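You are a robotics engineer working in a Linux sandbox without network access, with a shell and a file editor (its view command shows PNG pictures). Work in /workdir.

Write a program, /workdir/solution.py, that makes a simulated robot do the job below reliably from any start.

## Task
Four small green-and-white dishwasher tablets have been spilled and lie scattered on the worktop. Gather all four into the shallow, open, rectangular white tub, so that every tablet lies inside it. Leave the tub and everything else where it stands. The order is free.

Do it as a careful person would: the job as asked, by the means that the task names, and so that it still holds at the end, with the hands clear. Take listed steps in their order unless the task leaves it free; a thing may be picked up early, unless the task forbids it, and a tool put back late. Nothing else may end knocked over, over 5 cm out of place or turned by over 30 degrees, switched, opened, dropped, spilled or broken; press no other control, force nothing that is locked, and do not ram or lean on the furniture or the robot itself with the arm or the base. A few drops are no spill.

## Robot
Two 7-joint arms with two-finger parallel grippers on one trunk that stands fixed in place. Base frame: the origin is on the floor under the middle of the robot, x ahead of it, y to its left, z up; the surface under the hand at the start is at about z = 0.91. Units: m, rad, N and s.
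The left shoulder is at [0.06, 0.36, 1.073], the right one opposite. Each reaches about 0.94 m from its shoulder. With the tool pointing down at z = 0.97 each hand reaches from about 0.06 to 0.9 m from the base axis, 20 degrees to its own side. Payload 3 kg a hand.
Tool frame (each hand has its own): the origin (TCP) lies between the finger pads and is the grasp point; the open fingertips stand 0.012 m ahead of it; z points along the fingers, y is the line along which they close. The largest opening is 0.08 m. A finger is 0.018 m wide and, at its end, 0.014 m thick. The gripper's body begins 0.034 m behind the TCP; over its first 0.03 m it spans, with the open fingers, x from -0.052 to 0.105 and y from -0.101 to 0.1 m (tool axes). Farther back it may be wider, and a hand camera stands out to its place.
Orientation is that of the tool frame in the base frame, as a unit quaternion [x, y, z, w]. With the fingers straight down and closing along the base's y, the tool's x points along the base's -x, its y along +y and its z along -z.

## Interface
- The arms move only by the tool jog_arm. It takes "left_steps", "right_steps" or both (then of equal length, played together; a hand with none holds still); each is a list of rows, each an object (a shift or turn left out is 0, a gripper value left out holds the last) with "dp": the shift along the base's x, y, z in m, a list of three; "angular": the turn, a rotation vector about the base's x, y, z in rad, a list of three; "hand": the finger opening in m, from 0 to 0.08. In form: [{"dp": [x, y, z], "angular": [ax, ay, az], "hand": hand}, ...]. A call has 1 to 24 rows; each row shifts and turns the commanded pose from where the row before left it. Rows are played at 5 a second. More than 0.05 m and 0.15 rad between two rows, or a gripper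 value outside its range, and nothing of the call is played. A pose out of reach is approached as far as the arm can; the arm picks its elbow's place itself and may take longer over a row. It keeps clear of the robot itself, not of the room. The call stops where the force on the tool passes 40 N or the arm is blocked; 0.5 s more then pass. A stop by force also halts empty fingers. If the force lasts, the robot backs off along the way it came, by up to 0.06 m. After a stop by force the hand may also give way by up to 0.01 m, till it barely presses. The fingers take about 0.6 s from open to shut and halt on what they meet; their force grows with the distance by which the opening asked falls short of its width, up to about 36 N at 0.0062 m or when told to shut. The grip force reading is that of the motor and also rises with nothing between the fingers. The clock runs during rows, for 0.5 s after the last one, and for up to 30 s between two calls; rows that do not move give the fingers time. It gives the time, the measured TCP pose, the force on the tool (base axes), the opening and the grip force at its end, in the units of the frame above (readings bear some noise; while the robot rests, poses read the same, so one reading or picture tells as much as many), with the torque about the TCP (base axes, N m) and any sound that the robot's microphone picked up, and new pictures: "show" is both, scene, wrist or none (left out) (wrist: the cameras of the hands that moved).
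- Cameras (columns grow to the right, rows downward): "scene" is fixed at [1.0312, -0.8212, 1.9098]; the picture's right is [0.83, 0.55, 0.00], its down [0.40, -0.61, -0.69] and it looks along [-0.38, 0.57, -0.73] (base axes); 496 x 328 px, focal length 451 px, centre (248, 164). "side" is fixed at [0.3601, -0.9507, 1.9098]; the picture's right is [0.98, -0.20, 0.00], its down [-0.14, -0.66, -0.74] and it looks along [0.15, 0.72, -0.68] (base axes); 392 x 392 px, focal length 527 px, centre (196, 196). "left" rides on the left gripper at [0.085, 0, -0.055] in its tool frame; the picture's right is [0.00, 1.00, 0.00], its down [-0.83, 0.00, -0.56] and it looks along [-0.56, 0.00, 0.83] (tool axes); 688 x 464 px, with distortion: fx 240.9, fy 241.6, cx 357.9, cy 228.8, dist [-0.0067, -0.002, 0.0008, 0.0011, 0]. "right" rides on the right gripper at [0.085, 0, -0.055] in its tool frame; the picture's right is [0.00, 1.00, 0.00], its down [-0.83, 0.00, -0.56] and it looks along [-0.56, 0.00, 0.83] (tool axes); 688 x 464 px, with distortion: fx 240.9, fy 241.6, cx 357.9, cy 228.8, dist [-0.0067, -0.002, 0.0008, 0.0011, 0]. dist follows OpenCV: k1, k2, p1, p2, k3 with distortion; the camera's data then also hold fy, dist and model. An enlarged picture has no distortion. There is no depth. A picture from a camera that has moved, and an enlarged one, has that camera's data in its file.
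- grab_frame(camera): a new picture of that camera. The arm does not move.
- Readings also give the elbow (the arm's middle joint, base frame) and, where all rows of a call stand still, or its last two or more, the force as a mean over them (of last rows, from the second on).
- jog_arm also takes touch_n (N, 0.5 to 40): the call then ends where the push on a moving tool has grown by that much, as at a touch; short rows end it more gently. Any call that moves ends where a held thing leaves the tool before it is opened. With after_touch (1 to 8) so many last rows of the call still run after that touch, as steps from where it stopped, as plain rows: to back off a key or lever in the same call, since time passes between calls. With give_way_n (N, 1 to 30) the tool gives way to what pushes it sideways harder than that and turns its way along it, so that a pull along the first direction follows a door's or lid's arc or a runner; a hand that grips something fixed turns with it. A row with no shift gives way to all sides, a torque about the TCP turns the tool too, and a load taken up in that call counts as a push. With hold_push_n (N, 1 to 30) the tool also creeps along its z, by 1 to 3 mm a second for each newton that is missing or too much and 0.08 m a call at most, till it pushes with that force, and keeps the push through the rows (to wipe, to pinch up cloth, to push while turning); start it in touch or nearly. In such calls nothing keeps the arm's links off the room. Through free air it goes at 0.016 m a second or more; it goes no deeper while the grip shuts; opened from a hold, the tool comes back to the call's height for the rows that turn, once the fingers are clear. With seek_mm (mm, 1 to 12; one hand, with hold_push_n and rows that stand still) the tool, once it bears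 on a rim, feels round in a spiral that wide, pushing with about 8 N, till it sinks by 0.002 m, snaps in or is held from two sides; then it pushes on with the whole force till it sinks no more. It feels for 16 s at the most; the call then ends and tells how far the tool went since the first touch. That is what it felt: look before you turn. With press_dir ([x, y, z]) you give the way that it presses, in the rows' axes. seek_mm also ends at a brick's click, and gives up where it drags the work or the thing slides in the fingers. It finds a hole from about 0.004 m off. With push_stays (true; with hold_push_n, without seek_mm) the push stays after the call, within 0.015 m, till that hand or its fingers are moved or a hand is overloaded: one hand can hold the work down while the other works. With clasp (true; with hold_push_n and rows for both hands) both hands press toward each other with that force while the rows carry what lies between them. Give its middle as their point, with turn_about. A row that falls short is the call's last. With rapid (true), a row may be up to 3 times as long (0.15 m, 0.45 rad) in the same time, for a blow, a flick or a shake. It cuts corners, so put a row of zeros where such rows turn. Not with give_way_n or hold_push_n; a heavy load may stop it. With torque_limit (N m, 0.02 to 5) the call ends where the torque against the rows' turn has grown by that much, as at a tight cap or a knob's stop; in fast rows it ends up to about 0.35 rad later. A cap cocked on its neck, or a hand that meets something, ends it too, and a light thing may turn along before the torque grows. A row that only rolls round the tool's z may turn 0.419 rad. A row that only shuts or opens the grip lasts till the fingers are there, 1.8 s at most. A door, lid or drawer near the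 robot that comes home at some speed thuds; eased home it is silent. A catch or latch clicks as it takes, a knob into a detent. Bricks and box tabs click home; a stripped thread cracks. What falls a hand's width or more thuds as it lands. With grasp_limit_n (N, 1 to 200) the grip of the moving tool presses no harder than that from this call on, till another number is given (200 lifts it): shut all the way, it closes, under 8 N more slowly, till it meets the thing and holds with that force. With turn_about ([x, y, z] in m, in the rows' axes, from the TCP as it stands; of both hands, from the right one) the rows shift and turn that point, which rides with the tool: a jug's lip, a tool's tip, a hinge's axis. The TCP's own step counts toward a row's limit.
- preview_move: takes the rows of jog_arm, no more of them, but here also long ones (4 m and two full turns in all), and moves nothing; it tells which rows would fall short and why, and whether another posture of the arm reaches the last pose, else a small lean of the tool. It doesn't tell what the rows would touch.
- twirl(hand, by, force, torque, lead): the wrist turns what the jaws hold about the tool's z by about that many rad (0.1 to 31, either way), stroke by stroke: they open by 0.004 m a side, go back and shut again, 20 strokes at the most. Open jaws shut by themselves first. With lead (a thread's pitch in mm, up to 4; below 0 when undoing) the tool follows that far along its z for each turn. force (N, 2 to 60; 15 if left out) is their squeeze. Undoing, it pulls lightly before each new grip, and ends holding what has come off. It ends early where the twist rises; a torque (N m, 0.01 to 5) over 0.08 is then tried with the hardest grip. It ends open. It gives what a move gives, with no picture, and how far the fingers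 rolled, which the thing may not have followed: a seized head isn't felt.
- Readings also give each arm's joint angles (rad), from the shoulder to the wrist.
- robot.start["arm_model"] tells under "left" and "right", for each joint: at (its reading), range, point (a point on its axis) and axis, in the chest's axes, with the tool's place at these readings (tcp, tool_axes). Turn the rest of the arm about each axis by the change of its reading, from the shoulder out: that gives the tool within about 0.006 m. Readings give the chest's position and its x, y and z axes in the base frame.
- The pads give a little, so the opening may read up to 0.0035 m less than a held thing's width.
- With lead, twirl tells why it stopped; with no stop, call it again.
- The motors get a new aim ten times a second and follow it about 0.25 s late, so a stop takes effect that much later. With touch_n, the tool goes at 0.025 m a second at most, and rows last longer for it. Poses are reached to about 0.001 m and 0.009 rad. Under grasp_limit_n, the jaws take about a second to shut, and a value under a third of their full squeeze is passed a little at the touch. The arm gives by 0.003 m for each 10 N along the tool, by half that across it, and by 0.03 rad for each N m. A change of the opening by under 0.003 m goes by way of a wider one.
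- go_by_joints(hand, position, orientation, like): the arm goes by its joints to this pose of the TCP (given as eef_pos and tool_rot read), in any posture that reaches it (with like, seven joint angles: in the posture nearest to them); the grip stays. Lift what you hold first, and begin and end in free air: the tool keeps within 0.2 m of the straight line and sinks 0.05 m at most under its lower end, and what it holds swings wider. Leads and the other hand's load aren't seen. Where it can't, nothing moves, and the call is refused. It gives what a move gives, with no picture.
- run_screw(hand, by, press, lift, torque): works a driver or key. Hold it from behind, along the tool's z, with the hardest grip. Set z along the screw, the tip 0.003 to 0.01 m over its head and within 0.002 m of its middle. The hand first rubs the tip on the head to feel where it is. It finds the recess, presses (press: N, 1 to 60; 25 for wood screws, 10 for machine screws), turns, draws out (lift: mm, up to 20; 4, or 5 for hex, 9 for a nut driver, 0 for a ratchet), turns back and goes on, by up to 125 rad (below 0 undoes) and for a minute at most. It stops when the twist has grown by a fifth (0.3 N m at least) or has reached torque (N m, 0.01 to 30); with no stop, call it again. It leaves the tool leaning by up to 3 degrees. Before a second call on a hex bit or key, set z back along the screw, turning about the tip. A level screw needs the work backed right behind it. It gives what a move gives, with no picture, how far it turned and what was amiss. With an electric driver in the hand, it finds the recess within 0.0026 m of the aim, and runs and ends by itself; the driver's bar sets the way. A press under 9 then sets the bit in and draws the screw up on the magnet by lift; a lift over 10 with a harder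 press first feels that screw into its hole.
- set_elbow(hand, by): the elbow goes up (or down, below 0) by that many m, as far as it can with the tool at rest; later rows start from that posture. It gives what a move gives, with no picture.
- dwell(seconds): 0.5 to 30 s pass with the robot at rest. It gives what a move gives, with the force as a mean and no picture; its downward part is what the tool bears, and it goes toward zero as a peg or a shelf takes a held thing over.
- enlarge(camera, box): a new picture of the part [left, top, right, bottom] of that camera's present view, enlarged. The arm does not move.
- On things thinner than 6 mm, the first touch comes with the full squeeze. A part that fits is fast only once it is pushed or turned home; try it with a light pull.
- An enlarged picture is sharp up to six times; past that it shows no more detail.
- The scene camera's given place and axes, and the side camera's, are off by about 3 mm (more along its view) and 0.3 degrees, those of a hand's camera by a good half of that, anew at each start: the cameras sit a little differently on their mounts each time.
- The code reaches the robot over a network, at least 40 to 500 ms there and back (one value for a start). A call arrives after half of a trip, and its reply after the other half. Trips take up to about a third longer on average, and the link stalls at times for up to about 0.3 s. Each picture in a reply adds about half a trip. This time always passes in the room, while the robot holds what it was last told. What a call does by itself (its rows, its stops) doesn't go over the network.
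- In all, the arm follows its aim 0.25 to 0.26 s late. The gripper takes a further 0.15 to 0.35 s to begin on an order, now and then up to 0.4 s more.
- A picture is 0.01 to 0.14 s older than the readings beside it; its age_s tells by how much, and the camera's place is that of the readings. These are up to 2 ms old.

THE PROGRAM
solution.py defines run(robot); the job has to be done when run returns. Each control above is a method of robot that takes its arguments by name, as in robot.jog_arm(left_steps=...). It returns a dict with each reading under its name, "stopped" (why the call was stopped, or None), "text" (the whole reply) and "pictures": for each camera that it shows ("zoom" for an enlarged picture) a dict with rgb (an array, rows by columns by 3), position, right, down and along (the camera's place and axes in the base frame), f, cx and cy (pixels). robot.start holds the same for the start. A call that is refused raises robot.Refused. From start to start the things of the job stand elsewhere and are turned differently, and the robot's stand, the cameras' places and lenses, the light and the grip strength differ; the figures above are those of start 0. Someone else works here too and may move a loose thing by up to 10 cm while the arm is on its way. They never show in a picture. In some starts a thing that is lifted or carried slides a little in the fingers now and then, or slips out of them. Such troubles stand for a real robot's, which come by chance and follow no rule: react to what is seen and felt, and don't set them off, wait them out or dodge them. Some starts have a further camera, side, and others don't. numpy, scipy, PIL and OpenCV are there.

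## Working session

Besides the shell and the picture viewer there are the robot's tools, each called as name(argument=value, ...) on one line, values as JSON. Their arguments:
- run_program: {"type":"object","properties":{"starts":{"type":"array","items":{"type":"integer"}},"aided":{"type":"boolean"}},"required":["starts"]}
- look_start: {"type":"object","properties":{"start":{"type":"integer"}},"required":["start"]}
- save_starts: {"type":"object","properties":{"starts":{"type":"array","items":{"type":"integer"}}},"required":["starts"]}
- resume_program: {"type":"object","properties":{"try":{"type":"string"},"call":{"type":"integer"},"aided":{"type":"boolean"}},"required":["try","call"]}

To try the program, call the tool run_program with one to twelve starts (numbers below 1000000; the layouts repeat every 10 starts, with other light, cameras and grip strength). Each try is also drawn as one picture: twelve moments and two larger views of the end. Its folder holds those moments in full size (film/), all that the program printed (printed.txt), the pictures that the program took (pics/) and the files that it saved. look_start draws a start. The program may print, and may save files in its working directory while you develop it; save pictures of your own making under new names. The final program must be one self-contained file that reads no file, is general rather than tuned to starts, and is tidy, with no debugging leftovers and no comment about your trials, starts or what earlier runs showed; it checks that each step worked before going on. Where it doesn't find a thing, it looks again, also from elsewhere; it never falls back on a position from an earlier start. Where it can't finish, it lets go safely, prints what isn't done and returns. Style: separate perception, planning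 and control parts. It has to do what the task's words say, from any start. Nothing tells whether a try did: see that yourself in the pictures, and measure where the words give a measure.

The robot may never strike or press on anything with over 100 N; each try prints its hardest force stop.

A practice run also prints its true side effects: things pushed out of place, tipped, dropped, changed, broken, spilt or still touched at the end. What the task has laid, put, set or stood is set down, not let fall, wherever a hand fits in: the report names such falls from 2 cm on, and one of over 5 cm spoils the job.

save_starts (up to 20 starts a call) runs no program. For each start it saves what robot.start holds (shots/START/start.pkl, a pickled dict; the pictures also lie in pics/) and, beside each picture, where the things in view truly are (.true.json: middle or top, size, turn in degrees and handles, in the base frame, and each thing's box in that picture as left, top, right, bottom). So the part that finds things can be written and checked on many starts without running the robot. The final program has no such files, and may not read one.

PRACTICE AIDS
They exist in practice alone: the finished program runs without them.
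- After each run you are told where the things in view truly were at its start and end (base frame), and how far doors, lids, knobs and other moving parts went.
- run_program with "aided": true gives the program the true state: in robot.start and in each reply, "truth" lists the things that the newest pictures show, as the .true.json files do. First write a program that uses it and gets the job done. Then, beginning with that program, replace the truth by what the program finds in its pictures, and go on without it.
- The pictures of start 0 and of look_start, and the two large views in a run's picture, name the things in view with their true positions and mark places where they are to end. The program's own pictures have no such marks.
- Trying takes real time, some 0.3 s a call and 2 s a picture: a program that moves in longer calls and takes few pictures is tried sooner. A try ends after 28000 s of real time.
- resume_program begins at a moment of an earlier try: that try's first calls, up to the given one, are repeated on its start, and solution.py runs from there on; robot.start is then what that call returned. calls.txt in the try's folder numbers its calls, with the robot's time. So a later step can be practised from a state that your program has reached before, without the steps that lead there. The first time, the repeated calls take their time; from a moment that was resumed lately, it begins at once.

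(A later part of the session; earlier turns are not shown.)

```bash
cd /workdir && ls dev && wc -l dev/*.py && cat dev/build.sh && cat dev/a_geometry.py dev/b_perception.py
```

```text
a_geometry.py
b_perception.py
build.sh
c_planning.py
common.py
d_control.py
ed.py
evlooks.py
evtruth.py
mc.py
summ.py
tl.py
x_mode.py
y_faults.py
z_debug.py
  153 dev/a_geometry.py
  527 dev/b_perception.py
  241 dev/c_planning.py
   19 dev/common.py
  386 dev/d_control.py
    8 dev/ed.py
   32 dev/evlooks.py
   22 dev/evtruth.py
   29 dev/mc.py
   14 dev/summ.py
   43 dev/tl.py
    1 dev/x_mode.py
   63 dev/y_faults.py
   45 dev/z_debug.py
 1583 total
#!/bin/bash
cd /workdir/dev; cat a_geometry.py b_perception.py c_planning.py d_control.py $@ > ../solution.py; python3 -c "import ast;ast.parse(open('../solution.py').read())"
"""Gather four dishwasher tablets from the worktop into the white tub.

Both hand cameras survey the worktop for the tub, the tablets and whatever stands in the way.
The tablets are then picked up and set down in the tub one by one, with a fresh look before
every grip and every release. Units are m, rad and N, in the base frame.
"""
from dataclasses import dataclass, replace
from itertools import product

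import cv2
import numpy as np
from scipy import ndimage
from scipy.spatial import KDTree
from scipy.spatial.transform import Rotation

TABLET_COUNT = 4
TABLET_SIZE = (0.036, 0.026, 0.015)
TUB_SIZE = (0.17, 0.13, 0.04)
TUB_WALL = 0.004
NOMINAL_WORKTOP = 0.91
WORK_LOW, WORK_HIGH = np.array([0.22, -0.6]), np.array([1.0, 0.6])
SIDES = {"left": 1.0, "right": -1.0}


# =============================================================================================
# Geometry
# =============================================================================================

def turned(yaw):
    """The 2-D rotation matrix."""
    return np.array([[np.cos(yaw), -np.sin(yaw)], [np.sin(yaw), np.cos(yaw)]])


def wrapped(angle, period=2 * np.pi):
    return (angle + period / 2) % period - period / 2


def apart(a, b):
    """The level distance between two blocks or poses."""
    return float(np.hypot(a.x - b.x, a.y - b.y))


def thinned(points, spacing):
    return points[np.unique(np.round(points / spacing), axis=0, return_index=True)[1]]


@dataclass(frozen=True)
class Block:
    """An upright box whose underside lies at the height `foot`."""
    x: float
    y: float
    yaw: float
    foot: float
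    size: tuple

    @property
    def xy(self):
        return np.array([self.x, self.y])

    @property
    def top(self):
        return self.foot + self.size[2]

    def to_base(self, local):
        return np.asarray(local) @ turned(self.yaw).T + self.xy

    def to_local(self, xy):
        return (np.asarray(xy) - self.xy) @ turned(self.yaw)

    def covers(self, xy):
        return np.all(np.abs(self.to_local(xy)) <= np.array(self.size[:2]) / 2, axis=-1)

    def grown(self, margin):
        length, width, height = self.size
        return replace(self, size=(length + 2 * margin, width + 2 * margin, height))

    def part(self, offset, size):
        """A block of the given size whose foot is offset from this one's, in its own axes."""
        x, y = self.to_base(offset[:2])
        return Block(x, y, self.yaw, self.foot + offset[2], size)

    def corners(self):
        """The four lower corners, then the four upper ones."""
        ring = self.to_base(np.array([(1, 1), (-1, 1), (-1, -1), (1, -1)]) * self.size[:2] / 2)
        return np.column_stack([np.vstack([ring, ring]), np.repeat([self.foot, self.top], 4)])

    def rim_points(self, step=0.005):
        """Points along the four upper edges."""
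        ring = self.corners()[4:]
        return np.vstack([np.linspace(a, b, int(np.linalg.norm(b - a) / step) + 1, endpoint=False)
                          for a, b in zip(ring, np.roll(ring, -1, axis=0))])


@dataclass(frozen=True)
class Pose:
    """A tool pose: fingers down, turned by `yaw`, with their tips leaning ahead by `lean`."""
    x: float
    y: float
    z: float
    yaw: float = 0.0
    lean: float = 0.0

    @property
    def xyz(self):
        return np.array([self.x, self.y, self.z])

    @property
    def vector(self):
        return np.array([self.x, self.y, self.z, self.yaw, self.lean])

    @property
    def rotation(self):
        return Rotation.from_euler("ZY", [self.yaw, np.pi - self.lean])

    def at_height(self, z):
        return replace(self, z=z)

    def in_line_with(self, other, distance):
        """Whether the two poses differ in little else than their height."""
        return apart(self, other) < distance and abs(self.yaw - other.yaw) < 0.3

    def toward(self, other, share):
        return Pose(*(self.vector + share * (other.vector - self.vector)))


# Boxes are (low corner, high corner) in the tool frame.
FINGERTIP = 0.012
PALM_BOX = ((-0.022, -0.103, -0.064), (0.022, 0.103, -0.034))
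BODY_BOXES = (
    PALM_BOX,
    ((-0.032, -0.105, -0.125), (0.032, 0.105, -0.064)),  # back of the hand
    ((-0.054, -0.017, -0.088), (-0.022, 0.017, -0.047)),  # housing opposite the camera
    ((0.073, -0.015, -0.090), (0.110, 0.015, -0.051)),  # camera
    ((0.022, -0.008, -0.100), (0.073, 0.008, -0.068)),  # camera stalk
    ((-0.055, -0.095, -0.300), (0.055, 0.095, -0.110)),  # wrist
)


def finger_boxes(opening):
    boxes = []
    for thickness, back, front in ((0.014, -0.012, FINGERTIP), (0.021, -0.023, -0.012),
                                   (0.027, -0.036, -0.023)):
        inner, outer = opening / 2, opening / 2 + thickness
        boxes += [((-0.01, inner, back), (0.01, outer, front)),
                  ((-0.01, -outer, back), (0.01, -inner, front))]
    return boxes


def box_corners(box, pose):
    """The corners, in the base frame, of a box that rides with the tool."""
    return pose.rotation.apply(list(product(*zip(*box)))) + pose.xyz


# =============================================================================================
# Perception
# =============================================================================================

STEEPEST_VIEW = np.radians(72)  # rays further from the vertical than this are not used
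GREEN_LAYER, TABLET_BEVEL = 0.006, 0.0008
# A tablet that has fallen may stand on its long or on its short edge.
UPRIGHT_SIZES = [tuple(TABLET_SIZE[i] for i in order) for order in ((0, 2, 1), (1, 2, 0))]
LEAST_AGREEMENT = 0.14  # between views, for an edge to count as real


@dataclass(frozen=True)
class Grid:
    """A level raster: rows run along the base's x, columns along its y."""
    low: np.ndarray
    cell: float
    shape: tuple

    @classmethod
    def between(cls, low, high, cell):
        return cls(low, cell, tuple(int(n) + 1 for n in np.round((high - low) / cell)))

    def shrunk(self, centre, share):
        return Grid(centre + share * (self.low - centre), share * self.cell, self.shape)

    def to_base(self, index):
        return self.low + self.cell * np.asarray(index)

    def shadow(self, corners, eye, z):
        """The cells of the plane at height z that line up with a convex solid, seen from eye."""
        rays = corners - eye
        on_plane = eye[:2] + rays[:, :2] * (z - eye[2]) / rays[:, 2:]
        return hull_mask(((on_plane - self.low) / self.cell)[:, ::-1], self.shape)


def hull_mask(pixels, shape):
    mask = np.zeros(shape, np.uint8)
    hull = cv2.convexHull(np.round(np.clip(pixels, -1e4, 1e4) * 16).astype(np.int32))
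    return cv2.fillConvexPoly(mask, hull, 1, shift=4).view(bool)


def blurred(image, sigma):
    return cv2.GaussianBlur(image, (0, 0), sigma)


class View:
    """One picture without its distortion, with the pixels that can be trusted (`seen`)."""

    def __init__(self, picture, hand_parts=(), worktop_tint=None):
        lens = np.array([[picture["f"], 0, picture["cx"]],
                         [0, picture.get("fy", picture["f"]), picture["cy"]], [0, 0, 1]])
        axes = np.array([picture["right"], picture["down"], picture["along"]])
        self.eye = np.array(picture["position"], float)
        self.matrix = lens @ np.column_stack([axes, -axes @ self.eye])
        distortion = np.array(picture.get("dist", np.zeros(5)), float)
        rgb = cv2.undistort(np.asarray(picture["rgb"], np.float32), lens, distortion)
        self.shape = rgb.shape[:2]

        rows, columns = np.indices(self.shape)
        self.rays = np.dstack([columns, rows, np.ones(self.shape)]) @ np.linalg.inv(lens @ axes).T
        self.seen = cv2.undistort(np.ones(self.shape, np.float32), lens, distortion) > 0.99
        self.seen &= -self.rays[..., 2] > np.cos(STEEPEST_VIEW) * np.linalg.norm(self.rays, axis=2)
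        for corners in hand_parts:
            self.seen &= ~self.outline(corners)
        self.seen = ndimage.binary_erosion(self.seen, iterations=6)

        self.brightness = np.log(rgb.mean(axis=2) + 20)
        red, green, blue = cv2.split(np.log(blurred(rgb, 0.8) + 4))
        tint = np.dstack([green - red, green - blue])
        self.worktop_tint = self._commonest(tint) if worktop_tint is None else worktop_tint
        self._classify(tint - self.worktop_tint, rgb.max(axis=2))

    def _commonest(self, tint):
        """The prevailing tint in the middle of the work area, which is that of the worktop."""
        ground = self.to_plane(self.seen, NOMINAL_WORKTOP)
        middle = np.all(np.abs(ground - (WORK_LOW + WORK_HIGH) / 2) < 0.22, axis=1)
        samples = tint[self.seen][middle] if middle.any() else tint.reshape(-1, 2)
        for _ in range(3):
            distance = np.linalg.norm(samples - np.median(samples, axis=0), axis=1)
            samples = samples[distance <= np.quantile(distance, 0.7)]
        return np.median(samples, axis=0)

    def _classify(self, tint, level):
        """Rate each pixel from -1 to 1: as tablet green, and as the cool white of tub or tablet."""
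        over_red, over_blue = cv2.split(tint)
        self.green = np.clip((np.minimum(over_red, over_blue) - 0.09) / 0.04, -1, 1)
        self.green[(level < 25) | (over_blue > 2.5 * over_red + 0.05)] = -1
        self.white = np.clip((0.7 * over_red + 0.3 * over_blue - 0.015) / 0.01, -1, 1)
        self.white[(level < 25) | (np.abs(tint).max(axis=2) > 0.16)] = -1
        self.white[level > 251] = 0

    @property
    def green_or_white(self):
        return np.maximum(self.white, self.green) * self.seen

    def project(self, points):
        image = np.atleast_2d(points) @ self.matrix[:, :3].T + self.matrix[:, 3]
        return image[:, :2] / np.maximum(image[:, 2:], 0.003)

    def outline(self, corners):
        return hull_mask(self.project(corners), self.shape)

    def to_plane(self, mask, z):
        rays = self.rays[mask]
        return self.eye[:2] + rays[:, :2] * (z - self.eye[2]) / rays[:, 2:]

    def _homography(self, grid, z):
        return self.matrix @ [[0, grid.cell, grid.low[0]], [grid.cell, 0, grid.low[1]],
                              [0, 0, z], [0, 0, 1]]

    def from_above(self, layer, grid, z):
        """A layer of the picture as it falls on the level plane at height z."""
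        return cv2.warpPerspective(np.asarray(layer, np.float32), self._homography(grid, z),
                                   grid.shape[::-1], flags=cv2.WARP_INVERSE_MAP | cv2.INTER_LINEAR)

    def to_picture(self, plan, grid, z):
        """The reverse of from_above."""
        return cv2.warpPerspective(plan, self._homography(grid, z), self.shape[::-1])

    def seen_near(self, xy, tub):
        """The trusted pixels, less those where a wall of the tub stands before the place xy."""
        seen, corners = self.seen, tub.corners()
        for a, b in ((0, 1), (1, 2), (2, 3), (3, 0)):
            normal = turned(np.pi / 2) @ (corners[b] - corners[a])[:2]
            if normal @ (self.eye[:2] - corners[a, :2]) * (normal @ (xy - corners[a, :2])) < 0:
                seen = seen & ~self.outline(corners[[a, b, a + 4, b + 4]])
        return seen

    def overlooks(self, block):
        """Whether the view onto the block is steep enough to measure it well."""
        return np.linalg.norm(self.eye[:2] - block.xy) < self.eye[2] - block.top + 0.09

    def has_in_sight(self, block, tub):
        """Whether nothing would hide the top of the block."""
        pixels = np.round(self.project(block.corners()[4:])[:, ::-1]).astype(int)
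        return bool(np.all((pixels >= 0) & (pixels < self.shape))
                    and self.seen_near(block.xy, tub)[tuple(pixels.T)].all())

    def shows(self, block, tub):
        return self.overlooks(block) and self.has_in_sight(block, tub)


def climb(block, score, step, finest):
    """Shift and turn a block, in ever smaller steps, till its score is highest."""
    best, radius = score(block), max(block.size[:2]) / 2
    while step >= finest:
        start = best
        for dx, dy, turn in step * np.vstack([np.eye(3), -np.eye(3)]):
            x, y = block.to_base((dx, dy))
            trial = replace(block, x=x, y=y, yaw=block.yaw + turn / radius)
            value = score(trial)
            if value > best:
                block, best = trial, value
        if best == start:
            step /= 2
    return best, block


def best_of(fits):
    return max(fits, key=lambda fit: fit[0])


def consensus(ratings):
    """From -1, where all ratings speak against, to 1, where all speak for."""
    return ratings.sum() / (np.abs(ratings).sum() + 20)


def tub_hull(tub):
    """Points that span the tub's outside, with its rounded corners and lower edge."""
    def ring(inset, z):
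        half = np.array(tub.size[:2]) / 2 - inset
        points = [(half - cut) * signs for cut in 0.007 * np.eye(2)
                  for signs in product((1, -1), repeat=2)]
        return np.column_stack([tub.to_base(points), np.full(len(points), z)])

    return np.vstack([ring(0.001, tub.top), ring(0.003, tub.foot)])


def guess_tub(views, layers, worktop):
    """Where a rectangle of the tub's size best matches the tub-coloured area."""
    grid = Grid.between(WORK_LOW, WORK_HIGH, 0.005)
    rim = worktop + TUB_SIZE[2]
    plan = sum(view.from_above(layer, grid, rim) for view, layer in zip(views, layers))
    plan /= np.maximum(sum(view.from_above(view.seen, grid, rim) for view in views), 1)
    offsets = grid.cell * np.moveaxis(np.mgrid[-28:29, -28:29], 0, -1)
    matches = []
    for yaw in np.radians(np.arange(0, 180, 7.5)):
        shape = Block(0, 0, yaw, worktop, TUB_SIZE)
        pattern = 2.0 * shape.covers(offsets) - shape.grown(0.025).covers(offsets)
        match = cv2.filter2D(plan, -1, pattern, borderType=cv2.BORDER_CONSTANT)
        x, y = grid.to_base(np.unravel_index(match.argmax(), grid.shape))
        matches.append((match.max(), replace(shape, x=x, y=y)))
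    return max(matches, key=lambda match: match[0])[1]


def find_tub(views, worktop, last_seen=None):
    """The tub, fitted to its outline in the nearest views; None unless it shows clearly."""
    layers = [view.green_or_white for view in views]
    guess = guess_tub(views, layers, worktop)
    grid = Grid.between(guess.xy - 0.22, guess.xy + 0.22, 0.001)
    nearest = np.argsort([np.linalg.norm(view.eye[:2] - guess.xy) for view in views])[:6]
< truncated lines 388-407 >
...inside.mean() > 0.2 and consensus(inside) > 0.85 and consensus(around) < -0.6
    return tub if clear else None


def tablet_layers(tablet):
    """The green and the white layer of a tablet, which are stacked along its thinnest side."""
    axis, thickness = np.eye(3)[np.argmin(tablet.size)], min(tablet.size)
    layers = []
    for sign, other_layer in ((1, thickness - GREEN_LAYER), (-1, GREEN_LAYER)):
        size = tablet.size - axis * other_layer - 2 * TABLET_BEVEL
        offset = sign * axis * other_layer / 2 + (0, 0, (tablet.size[2] - size[2]) / 2)
        layers.append(tablet.part(offset, tuple(size)))
    return layers


def fit_posture(score, xy, foot, size):
    """The score and block of the best tablet near xy that lies or stands in this way."""
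    flat = size == TABLET_SIZE
    rough = best_of(climb(Block(*xy, yaw, foot, size), score, 0.008, 0.002)
                    for yaw in np.radians(np.arange(0, 180 if flat else 360, 45)))[1]
    value, tablet = climb(rough, score, 0.002, 0.0002)
    return value if flat else 0.9 * value, tablet


def fit_by_green(view, green, xy, tub):
    """The tablet that explains the green pixels around xy; None if none does."""
    foot = tub.foot + TUB_WALL * tub.covers(xy)
    z = foot + TABLET_SIZE[2]
    grid = Grid.between(xy - 0.06, xy + 0.06, 0.0006)
    seen = view.seen_near(xy, tub)
    is_green = view.from_above(green, grid, z)
    # A hidden cell counts for nothing next to green ones, and against the tablet elsewhere.
    hidden = view.from_above(seen, grid, z) < 0.99
    nearest = ndimage.distance_transform_edt(hidden, return_distances=False, return_indices=True)
    is_green = blurred(np.where(hidden, np.minimum(is_green[tuple(nearest)], 0) / 2, is_green), 1.5)
    is_green -= 0.4 * blurred(np.maximum(is_green, 0), 8)  # edges tell touching tablets apart
    telling = seen & (view.green == -1) & ~view.outline(tub.corners())
    is_white = view.from_above(0.15 * view.white * telling, grid, z)

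    def faces(tablet):
        layers = [layer.corners() for layer in tablet_layers(tablet)]
        masks = [grid.shadow(corners, view.eye, z) for corners in layers]
        far = int(np.linalg.norm(np.mean(layers, axis=1) - view.eye, axis=1).argmax())
        masks[far] &= ~masks[1 - far]
        return is_green[masks[0]], is_white[masks[1]]

    def score(tablet):
        return sum(face.sum() for face in faces(tablet))

    fits = [fit_posture(score, xy, foot, TABLET_SIZE)]
    if consensus(faces(fits[0][1])[0]) < 0.75:
        fits += [fit_posture(score, xy, foot, size) for size in UPRIGHT_SIZES]
    tablet = best_of(fits)[1]
    return tablet if consensus(faces(tablet)[0]) > 0.5 else None


def fit_by_outline(view, colour, xy, worktop):
    """The tablet whose outline matches the green or white spot at xy; None if none does."""
    z = worktop + TABLET_SIZE[2]
    grid = Grid.between(xy - 0.06, xy + 0.06, 0.001)
    plan = blurred(view.from_above(colour, grid, z), 1)

    def outline(tablet, margin=-TABLET_BEVEL):
        return grid.shadow(tablet.grown(margin).corners(), view.eye, z)

    tablet = best_of(fit_posture(lambda block: plan[outline(block)].sum(), xy, worktop, size)
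                     for size in [TABLET_SIZE, *UPRIGHT_SIZES])[1]
    inside, around = outline(tablet, -0.003), outline(tablet, 0.005) & ~outline(tablet, 0.002)
    in_sight = np.count_nonzero(plan[around])
    brightness = view.from_above(view.brightness, grid, z)
    filled = plan[inside].mean() > 0.35 and consensus(plan[inside]) > 0.85
    sharp = 2 * in_sight > around.sum() and plan[around].sum() < -0.7 * in_sight
    light = np.quantile(brightness[inside], 0.75) > brightness[around].mean()
    return tablet if filled and sharp and light else None


def green_patches(view, green, tub):
    """The green patches that could belong to tablets, as (drawback, pixel mask)."""
    labels, count = ndimage.label((green > 0) & view.seen)
    edge = ndimage.binary_dilation(~view.seen)
    z = tub.foot + TABLET_SIZE[2]
    patches = []
    for label in np.flatnonzero(np.bincount(labels.ravel(), minlength=count + 1)[1:] >= 20) + 1:
        mask = labels == label
        points = view.to_plane(mask, z)
        xy = points.mean(axis=0)
        area = cv2.contourArea(cv2.convexHull(points.astype(np.float32))) / np.prod(TABLET_SIZE[:2])
        if 0.05 < area < 8 and np.all((xy > WORK_LOW) & (xy < WORK_HIGH)):
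            patches.append((np.linalg.norm(view.eye - (*xy, z)) + edge[mask].any(), mask))
    return patches


def pale_spots(view, colour, worktop):
    """The places where a spot of a tablet's size and colours stands out from the worktop."""
    grid = Grid.between(WORK_LOW, WORK_HIGH, 0.002)
    plan = view.from_above(colour, grid, worktop + TABLET_SIZE[2])
    middle = blurred(plan, 3)
    contrast = middle - blurred(plan, 15)
    peaks = (contrast == ndimage.maximum_filter(contrast, 15)) & (contrast > 0.7) & (middle > 0.3)
    return grid.to_base(np.argwhere(peaks))


def fills_its_place(tablet, view):
    return view.green_or_white[view.outline(tablet.corners())].mean() > 0.2


def is_new_and_real(tablet, known, views, tub):
    """Whether it is none of the known ones, and half of the views onto its place bear it out."""
    if tablet is None or any(apart(tablet, other) < 0.018 for other in known):
        return False
    votes = [fills_its_place(tablet, view) for view in views if view.shows(tablet, tub)]
    return 2 * sum(votes) >= len(votes)


def find_green_tablets(views, tub):
    """The tablets that show green in these views, each measured where it shows best."""
    unexplained = [view.green.copy() for view in views]
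    patches = [(drawback, mask, view, green) for view, green in zip(views, unexplained)
               for drawback, mask in green_patches(view, green, tub)]
    tablets = []
    for _, mask, view, green in sorted(patches, key=lambda patch: patch[0]):
        for _ in range(TABLET_COUNT):
            rest = mask & (green > 0)
            if rest.sum() < max(20, 0.2 * mask.sum()):
                break
            points = view.to_plane(rest, tub.foot + TABLET_SIZE[2])
            seed = points[np.linalg.norm(points - points.mean(axis=0), axis=1).argmin()]
            tablet = fit_by_green(view, np.where(mask | (green <= 0), green, -1), seed, tub)
            if not is_new_and_real(tablet, tablets, views, tub):
                break
            tablets.append(tablet)
            for other_view, other_green in zip(views, unexplained):
                other_green[other_view.outline(tablet.grown(0.004).corners())] = -1
    return tablets


def find_pale_tablets(views, tub, known):
    """Further tablets on the worktop, which show mostly their white side."""
    tablets = []
    for view in views:
        colour = view.green_or_white
        for block in [tub, *known, *tablets]:
            colour[view.outline(block.grown(0.003).corners())] = 0
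        for xy in pale_spots(view, colour, tub.foot):
            if view.overlooks(Block(*xy, 0, tub.foot, TABLET_SIZE)):
                tablet = fit_by_outline(view, colour, xy, tub.foot)
                if is_new_and_real(tablet, known + tablets, views, tub):
                    tablets.append(tablet)
    return tablets


def is_gone(tablet, view, tub):
    """Whether the view has the middle of the tablet's place in sight, and it isn't there."""
    return view.has_in_sight(tablet.grown(-0.007), tub) and not fills_its_place(tablet, view)


class Stereo:
    """Finds heights from where the fine detail in many views of one camera lines up."""

    def __init__(self, views):
        self.views = views
        self.eye = np.mean([view.eye for view in views], axis=0) + (0.08, 0, 0)
        self.grid = Grid.between(self.eye[:2] - (0.2, 0.4), self.eye[:2] + (0.55, 0.4), 0.0025)
        self.details, self.weights = [], []
        for view in views:
            detail = blurred(view.brightness, 0.9) - blurred(view.brightness, 2.5)
            upright = -view.rays[..., 2] > 0.45 * np.linalg.norm(view.rays, axis=2)
            self.weights.append((view.seen & upright).astype(np.float32))
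            self.details.append(self.weights[-1] * detail / np.sqrt(blurred(detail ** 2, 3) + 4e-5))
        self.worktop = self._worktop_height()

    def grid_at(self, z):
        """The raster at height z; a given cell stays on one line of sight for all heights."""
        return self.grid.shrunk(self.eye[:2], (self.eye[2] - z) / (self.eye[2] - NOMINAL_WORKTOP))

    def _plans(self, layers, z):
        grid = self.grid_at(z)
        return [view.from_above(layer, grid, z) for view, layer in zip(self.views, layers)]

    def agreement(self, details, z):
        """The mean product of the details over all pairs of views, for each cell at height z."""
        plans, count = self._plans(details, z), sum(self._plans(self.weights, z))
        shared = sum(plans) ** 2 - sum(plan ** 2 for plan in plans)
        return blurred(shared * (count > 3.5) / (count * (count - 1) + 16), 1.8)

    def _worktop_height(self):
        heights = NOMINAL_WORKTOP + np.arange(-0.04, 0.041, 0.004)
        votes = np.array([np.sum(self.agreement(self.details, z) > 0.3) for z in heights])
        return float(np.average(heights, weights=np.maximum(votes - 0.6 * votes.max(), 1e-9)))

    def _without_flat_detail(self, z, known):
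        """The details, less the worktop's own pattern and less the blocks that are known."""
        grid = self.grid_at(z)
        plans = self._plans(self.details, z)
        total = sum(plans)
        for view, detail, plan in zip(self.views, self.details, plans):
            flat = view.to_picture(total - plan, grid, z)
            likeness = blurred(detail * flat, 3) / np.sqrt(
                blurred(detail ** 2, 3) * blurred(flat ** 2, 3) + 1e-6)
            explained = likeness > 0.65
            for block in known:
                explained |= view.outline(block.grown(0.008).corners())
            yield detail * ~explained

    def raised_points(self, known):
        """Points on the edges of whatever stands on the worktop, besides the known blocks."""
        details = list(self._without_flat_detail(self.worktop, known))
        heights = self.worktop + np.arange(0, 0.2, 0.003)
        scores = np.array([self.agreement(details, z) for z in heights])
        level, score = scores.argmax(axis=0), scores.max(axis=0)
        smooth = ndimage.maximum_filter(level, 3) - ndimage.minimum_filter(level, 3) <= 3
        found = smooth & (score > LEAST_AGREEMENT)
        labels, _ = ndimage.label(found, np.ones((3, 3)))
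        evidence = np.bincount(labels.ravel(), (found * (score - LEAST_AGREEMENT)).ravel())
        found &= (evidence[labels] > 1.0) & (score > 0.7 * ndimage.maximum_filter(score, 5))
        points = np.array([(*self.grid_at(z).to_base(cell), z)
                           for cell, z in zip(np.argwhere(found), heights[level[found]])
                           if z > self.worktop + 0.02]).reshape(-1, 3)
        points = thinned(points, 0.005)
        return points[KDTree(points).query_ball_point(points, 0.025, return_length=True) >= 13]


class FeltTablet(Block):
    """A tablet known by touch alone: white side up, it doesn't show against the tub."""


class Scene:
    """What is known of the worktop: the tub, the tablets and points on everything else."""

    def __init__(self, tub, tablets, clutter):
        self.tub, self.tablets, self.clutter = tub, tablets, clutter

    @classmethod
    def from_survey(cls, hand_view_sets, fixed_views):
        """The scene as a survey shows it; None if the tub isn't in sight."""
        stereos = [Stereo(views) for views in hand_view_sets]
        worktop = float(np.mean([stereo.worktop for stereo in stereos]))
        if abs(worktop - NOMINAL_WORKTOP) < 0.008:  # within what the cameras can tell
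            worktop = NOMINAL_WORKTOP
        views = sum(hand_view_sets, [])
        tub = find_tub(views, worktop) or (fixed_views and find_tub(fixed_views, worktop))
        if not tub:
            return None
        tablets = find_green_tablets(views + fixed_views, tub)
        if len(tablets) < TABLET_COUNT:
            tablets += find_pale_tablets(views, tub, tablets)
        edges = np.vstack([stereo.raised_points([tub] + tablets) for stereo in stereos])
        columns = np.vstack([edges - (0, 0, drop) for drop in np.arange(0, 0.2, 0.02)])
        return cls(tub, tablets, thinned(columns[columns[:, 2] > worktop + 0.01], 0.007))

    @property
    def worktop(self):
        return self.tub.foot

    def in_tub(self, tablet):
        return bool(self.tub.covers(tablet.xy))

    def loose_tablets(self):
        return [tablet for tablet in self.tablets if not self.in_tub(tablet)]

    def count_in_tub(self):
        return len(self.tablets) - len(self.loose_tablets())

    def others(self, tablet):
        return [other for other in self.tablets if apart(other, tablet) > 0.018]

    def update_tub(self, view):
        """Follow the tub if it has moved by more than this view's error; tells if it shows well."""
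        tub = find_tub([view], self.worktop, self.tub)
        if tub is None:
            return False
        turn = wrapped(tub.yaw - self.tub.yaw, np.pi)
        close_up = view.eye[2] - tub.top < 0.12
        error = 0.03 if not view.overlooks(tub) else 0.011 if close_up else 0.0
        if max(apart(tub, self.tub), 0.1 * abs(turn)) > error:
            self._move_tub(replace(tub, yaw=self.tub.yaw + turn))
        return view.overlooks(tub)

    def _move_tub(self, tub):
        for i, tablet in enumerate(self.tablets):
            if self.in_tub(tablet):
                x, y = tub.to_base(self.tub.to_local(tablet.xy))
                self.tablets[i] = replace(tablet, x=x, y=y, yaw=tablet.yaw + tub.yaw - self.tub.yaw)
        self.tub = tub

    def update_tablets(self, view, expected):
        """Believe this view wherever it sees well; returns the tablets that it shows.

        Pale tablets and mere glimpses are only taken up while fewer than expected are known.
        """
        found = find_green_tablets([view], self.tub)
        known = [tablet for tablet in found if view.shows(tablet, self.tub)]
        known += [old for old in self.tablets if all(apart(old, new) > 0.022 for new in known)
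                  and (isinstance(old, FeltTablet) or not view.shows(old.grown(0.005), self.tub))]
        if len(known) < expected:
            found += find_pale_tablets([view], self.tub, found)
            known += [new for new in found if all(apart(new, old) > 0.022 for old in known)]
        self.tablets = known
        return found

    def note_release(self, pose):
        """Remember a tablet that was set down in the tub, even if it doesn't show there."""
        felt = FeltTablet(pose.x, pose.y, pose.yaw, self.worktop + TUB_WALL, TABLET_SIZE)
        if self.in_tub(felt) and all(apart(felt, seen) > 0.022 for seen in self.tablets):
            self.tablets.append(felt)
```

```bash
cd /workdir && cat dev/c_planning.py
```

```text
# =============================================================================================
# Planning
# =============================================================================================

TRAVEL_HEIGHT = 0.165  # of the empty hand's TCP over the worktop
HOVER_HEIGHT = 0.09  # from where a tablet is measured before it is gripped
TIP_CLEARANCE = 0.0025  # between fingertips and worktop
RIM_CLEARANCE = 0.011  # between a carried tablet and the tub's rim
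RELEASE_SLACK = 0.004  # by which each finger opens in the tub
LEANS = np.radians([0, 10, -10, 18, -18, 26, -35])
YAW_STEP = np.radians(15)
OFF_CENTRE = np.array([0, 0.004, -0.004])  # shifts of a grip along the finger pads
COLLISION_COST = 20.0
# Spots that leave the fingers room for the next tablets, as shares of the tub's usable floor.
ROOMY_SPOTS = np.array([(0.875, 0), (-0.875, 0), (0, 0.8), (0, -0.8)])


class Reach:
    """Which poses one arm reaches without stretching out or winding up its wrist."""

    def __init__(self, model, chest):
        joints = np.array(model["point"]) + chest
        tool_z = np.array(model["tool_axes"][2])
        wrist = joints[4] - chest - model["tcp"]
        self.shoulder = joints[0]
        self.span = 0.984 * np.linalg.norm(joints[[0, 4]] - joints[3], axis=1).sum()
        self.wrist_behind = -wrist @ tool_z
        self.wrist_aside = np.linalg.norm(np.cross(wrist, tool_z))
        self.roll_sense = -np.sign(tool_z @ model["axis"][6])
        self.roll_range = np.sort(self.roll_sense * np.array(model["range"][6])) + (0.35, -0.35)

    def bearing(self, place):
        """The yaw at which the hand faces straight away from the shoulder."""
        return np.arctan2(place.y - self.shoulder[1], place.x - self.shoulder[0])

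    def yaws(self, block):
        """The yaws, in whole steps from the block's own, that the wrist allows there."""
        low, high = (self.bearing(block) + self.roll_range - block.yaw) / YAW_STEP
        return block.yaw + YAW_STEP * np.arange(np.ceil(low), np.floor(high) + 1)

    def covers(self, places, rotation):
        tool_z = rotation.as_matrix()[:, 2]
        flange = places - self.wrist_behind * tool_z - self.shoulder
        aside = np.linalg.norm(np.cross(flange, tool_z), axis=-1) - self.wrist_aside
        return np.hypot(aside, flange @ tool_z) <= self.span

    def drawn_in(self, pose):
        """The pose, shifted toward the shoulder as far as it takes to reach it."""
        home = replace(pose, x=self.shoulder[0], y=self.shoulder[1])
        nearer = (pose.toward(home, share) for share in np.arange(0, 0.6, 0.005))
        return next((p for p in nearer if self.covers(p.xyz, p.rotation)), pose)


@dataclass(frozen=True)
class Grasp:
    pose: Pose
    opening: float
    cost: float


@dataclass(frozen=True)
class Load:
    """A tablet between the fingers: its corners in the tool frame, and the lean that levels it."""
    corners: np.ndarray
    width: float
    lean: float

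    def box(self, margin=0.0):
        return self.corners.min(axis=0) - margin, self.corners.max(axis=0) + margin

    def hang(self, pose):
        """How far the tablet reaches below the TCP."""
        return -pose.rotation.apply(self.corners)[:, 2].min()

    def slid_down(self, distance):
        return replace(self, corners=self.corners + (0, 0, distance))


def gaps(boxes, rotation, places, points):
    """For each place of the TCP, the least signed distance from the boxes to the points."""
    axes = rotation.as_matrix()
    points, places = (points @ axes).astype(np.float32), (places @ axes).astype(np.float32)
    least = np.full(len(places), 0.03)
    for low, high in np.array(boxes, np.float32):
        near = np.all((points > places.min(axis=0) + low - 0.03)
                      & (points < places.max(axis=0) + high + 0.03), axis=1)
        if near.any():
            local = points[near].T[:, None, :] - places.T[:, :, None]
            beyond = np.maximum(low[:, None, None] - local, local - high[:, None, None])
            outside = np.linalg.norm(np.maximum(beyond, 0), axis=0)
            least = np.minimum(least, (outside + np.minimum(beyond.max(axis=0), 0)).min(axis=1))
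    return least


def tightness(gap, wanted):
    """A cost that is zero with all the room that is wanted, and steep where things would touch."""
    return 4 * np.maximum(1 - gap / wanted, 0) ** 2 + COLLISION_COST * (gap < 0.001)


class Obstacles:
    """Rates how closely the hand would come to the things on the worktop."""

    def __init__(self, scene, tablets):
        rim = scene.tub.grown(-TUB_WALL / 2).rim_points()
        mouth = [scene.tub.grown(-inset).rim_points(0.02) for inset in (0.02, 0.04, 0.06)]
        self.walls = np.vstack([rim, rim - (0, 0, 0.025)])
        self.tablets = np.vstack([np.empty((0, 3))] + [tablet.rim_points() for tablet in tablets])
        self.under_body = np.vstack([self.walls, self.tablets, *mouth])
        self.clutter, self.worktop = scene.clutter, scene.worktop

    def cost(self, tips, rotation, places):
        """For each place of the TCP; tips are the boxes of the fingers and of what they hold."""
        body = rotation.apply([corner for box in BODY_BOXES for corner in product(*zip(*box))])
        return (np.maximum(tightness(gaps(tips, rotation, places, self.walls), 0.014),
                           tightness(gaps(tips, rotation, places, self.tablets), 0.009))
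                + tightness(gaps(BODY_BOXES, rotation, places, self.under_body), 0.008)
                + tightness(places[:, 2] + body[:, 2].min() - self.worktop, 0.008)
                + self.clutter_cost(tips, rotation, places))

    def clutter_cost(self, tips, rotation, places):
        return 2 * tightness(gaps([*tips, *BODY_BOXES], rotation, places, self.clutter), 0.025)


def like_any(pose, others):
    return any(pose.in_line_with(other, 0.02) for other in others)


def plan_grasp(scene, tablet, reach, present, failed):
    """The grasp from above that leaves the most room; None if the tablet is out of reach."""
    obstacles = Obstacles(scene, scene.others(tablet))
    grasps = []
    for yaw, lean, slack in product(reach.yaws(tablet), LEANS, (0.013, 0.007)):
        tip = FINGERTIP * np.cos(lean) + 0.008 * abs(np.sin(lean))
        pose = Pose(tablet.x, tablet.y, tablet.foot + TIP_CLEARANCE + tip, yaw, lean)
        if not reach.covers(pose.at_height(scene.worktop + HOVER_HEIGHT).xyz, pose.rotation):
            continue
        width = np.abs(turned(yaw - tablet.yaw)[1]) @ tablet.size[:2]
        opening = width + 2 * slack
        places = pose.xyz + np.outer(OFF_CENTRE, (np.cos(yaw), np.sin(yaw), 0))
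        costs = (obstacles.cost(finger_boxes(opening), pose.rotation, places)
                 + 150 * np.abs(OFF_CENTRE) + 2.0 * abs(wrapped(yaw - tablet.yaw, np.pi / 2))
                 + 25 * width - 60 * slack + 1.5 * abs(lean) + 3 * like_any(pose, failed)
                 + 0.15 * abs(yaw - reach.bearing(scene.tub)) + 0.1 * abs(yaw - present.yaw))
        grasps.append(Grasp(Pose(*places[costs.argmin()], yaw, lean), opening, costs.min()))
    return min(grasps, key=lambda grasp: grasp.cost, default=None)


def carry_height(scene, load, *poses):
    return scene.tub.top + RIM_CLEARANCE + max(load.hang(pose) for pose in poses)


def plan_release(scene, load, reach, present, failed):
    """The cost and pose of the best spot on the tub's floor; no pose if none is in reach."""
    tub, obstacles = scene.tub, Obstacles(scene, scene.tablets)
    extent = np.array(tub.size[:2]) / 2 - 0.026
    local = np.array(list(product(np.linspace(-1, 1, 17), np.linspace(-1, 1, 11)))) * extent
    spots = tub.to_base(local)
    spot_costs = (25 * np.linalg.norm(local[:, None] - ROOMY_SPOTS * extent, axis=2).min(axis=1)
                  + 0.3 * (np.linalg.norm(spots - present.xyz[:2], axis=1) > 0.012))
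    tips = finger_boxes(load.width + 2 * RELEASE_SLACK) + [load.box()]
    attitudes = sorted((0.25 * abs(yaw - present.yaw) + 1.5 * abs(lean - load.lean)
                        + 0.3 * abs(lean - present.lean)
                        + 0.3 * abs(wrapped(yaw - tub.yaw, np.pi / 2)), yaw, lean)
                       for yaw, lean in product(reach.yaws(tub), LEANS)
                       if abs(lean - load.lean) < 0.55)
    best_cost, best = np.inf, None
    for attitude_cost, yaw, lean in attitudes:
        if attitude_cost + spot_costs.min() + 0.3 >= best_cost:
            break
        pose = Pose(0, 0, 0, yaw, lean)
        z = tub.foot + TUB_WALL + load.hang(pose)
        places = np.column_stack([spots, np.full(len(spots), z)])
        usable = reach.covers(places + (0, 0, tub.size[2] + RIM_CLEARANCE), pose.rotation)
        if not usable.any():
            continue
        poses = [Pose(*place, yaw, lean) for place in places[usable]]
        costs = (attitude_cost + spot_costs[usable] + [3 * like_any(p, failed) for p in poses]
                 + obstacles.cost(tips, pose.rotation, places[usable]))
        if costs.min() < best_cost:
            best_cost, best = costs.min(), poses[costs.argmin()]
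    return best_cost, best


def plan_aside(scene, load, present, failed):
    """The pose that rests the tablet on free worktop before the tub, where both hands reach it."""
    pose = replace(present, lean=load.lean)
    offsets = np.array(list(product(np.linspace(-0.24, -0.18, 4), np.linspace(-0.1, 0.1, 11))))
    places = np.column_stack([offsets + (scene.tub.x, 0),
                              np.full(len(offsets), scene.worktop + load.hang(pose))])
    poses = [Pose(*place, pose.yaw, pose.lean) for place in places]
    tips = finger_boxes(0.06) + [load.box()]
    costs = (Obstacles(scene, scene.tablets).cost(tips, pose.rotation, places)
             + np.abs(offsets).sum(axis=1) + [3 * like_any(p, failed) for p in poses])
    return poses[costs.argmin()]


def route_cost(obstacles, tips, route):
    """The tightest spot along the straight legs between these poses."""
    poses = [a.toward(b, share) for a, b in zip(route, route[1:]) for share in
             np.linspace(0, 1, 2 + int((apart(a, b) + 0.11 * abs(a.yaw - b.yaw)) / 0.015))]
    return max(obstacles.clutter_cost(tips, pose.rotation, pose.xyz[None])[0] for pose in poses)


def plan_route(scene, reach, tips, start, goal, height):
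    """Poses that lead up, across at no less than this height and around what is in the way."""
    obstacles = Obstacles(scene, [])
    unavoidable = max(route_cost(obstacles, tips, [end, end]) for end in (start, goal))
    unavoidable = min(unavoidable, COLLISION_COST / 5)
    best_cost, best = np.inf, None
    for rise, detour in product((0, 0.02, 0.04, 0.06), (0, 0.01, 0.07, 0.14)):
        effort = 40 * rise + 2 * detour
        if effort + unavoidable >= best_cost:
            continue
        route = [reach.drawn_in(pose.at_height(height + rise)) for pose in (start, goal)]
        if detour:  # by way of a place nearer to the robot, where the hand does its turning
            middle = route[0].toward(route[1], 0.5)
            route[1:1] = [reach.drawn_in(replace(end, x=middle.x - detour, y=middle.y))
                          for end in route]
        cost = effort + max(route_cost(obstacles, tips, route), unavoidable)
        if cost < best_cost - 0.1:
            best_cost, best = cost, route
    return best + [goal]


def survey_poses(round_number, stops=12):
    """Poses for both hands on two rings; each further round looks from other places.

    The rings slope down toward the back of the worktop, so the wrists stay under wall cupboards.
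    """
    outward = (0.0, 0.5, -0.5)[round_number % 3]
    for angle in 2 * np.pi * (np.arange(stops) + 0.37 * round_number % 1) / stops:
        near, aside = np.cos(angle), np.sin(angle)
        x, z, lean = 0.51 - 0.15 * near, NOMINAL_WORKTOP + 0.275 + 0.045 * near, 0.14 + 0.07 * near
        yield {side: Pose(x, 0.21 * sign + 0.14 * aside, z, sign * outward, lean)
               for side, sign in SIDES.items()}


def rest_pose(side):
    return Pose(0.38, 0.46 * SIDES[side], NOMINAL_WORKTOP + 0.25)
```

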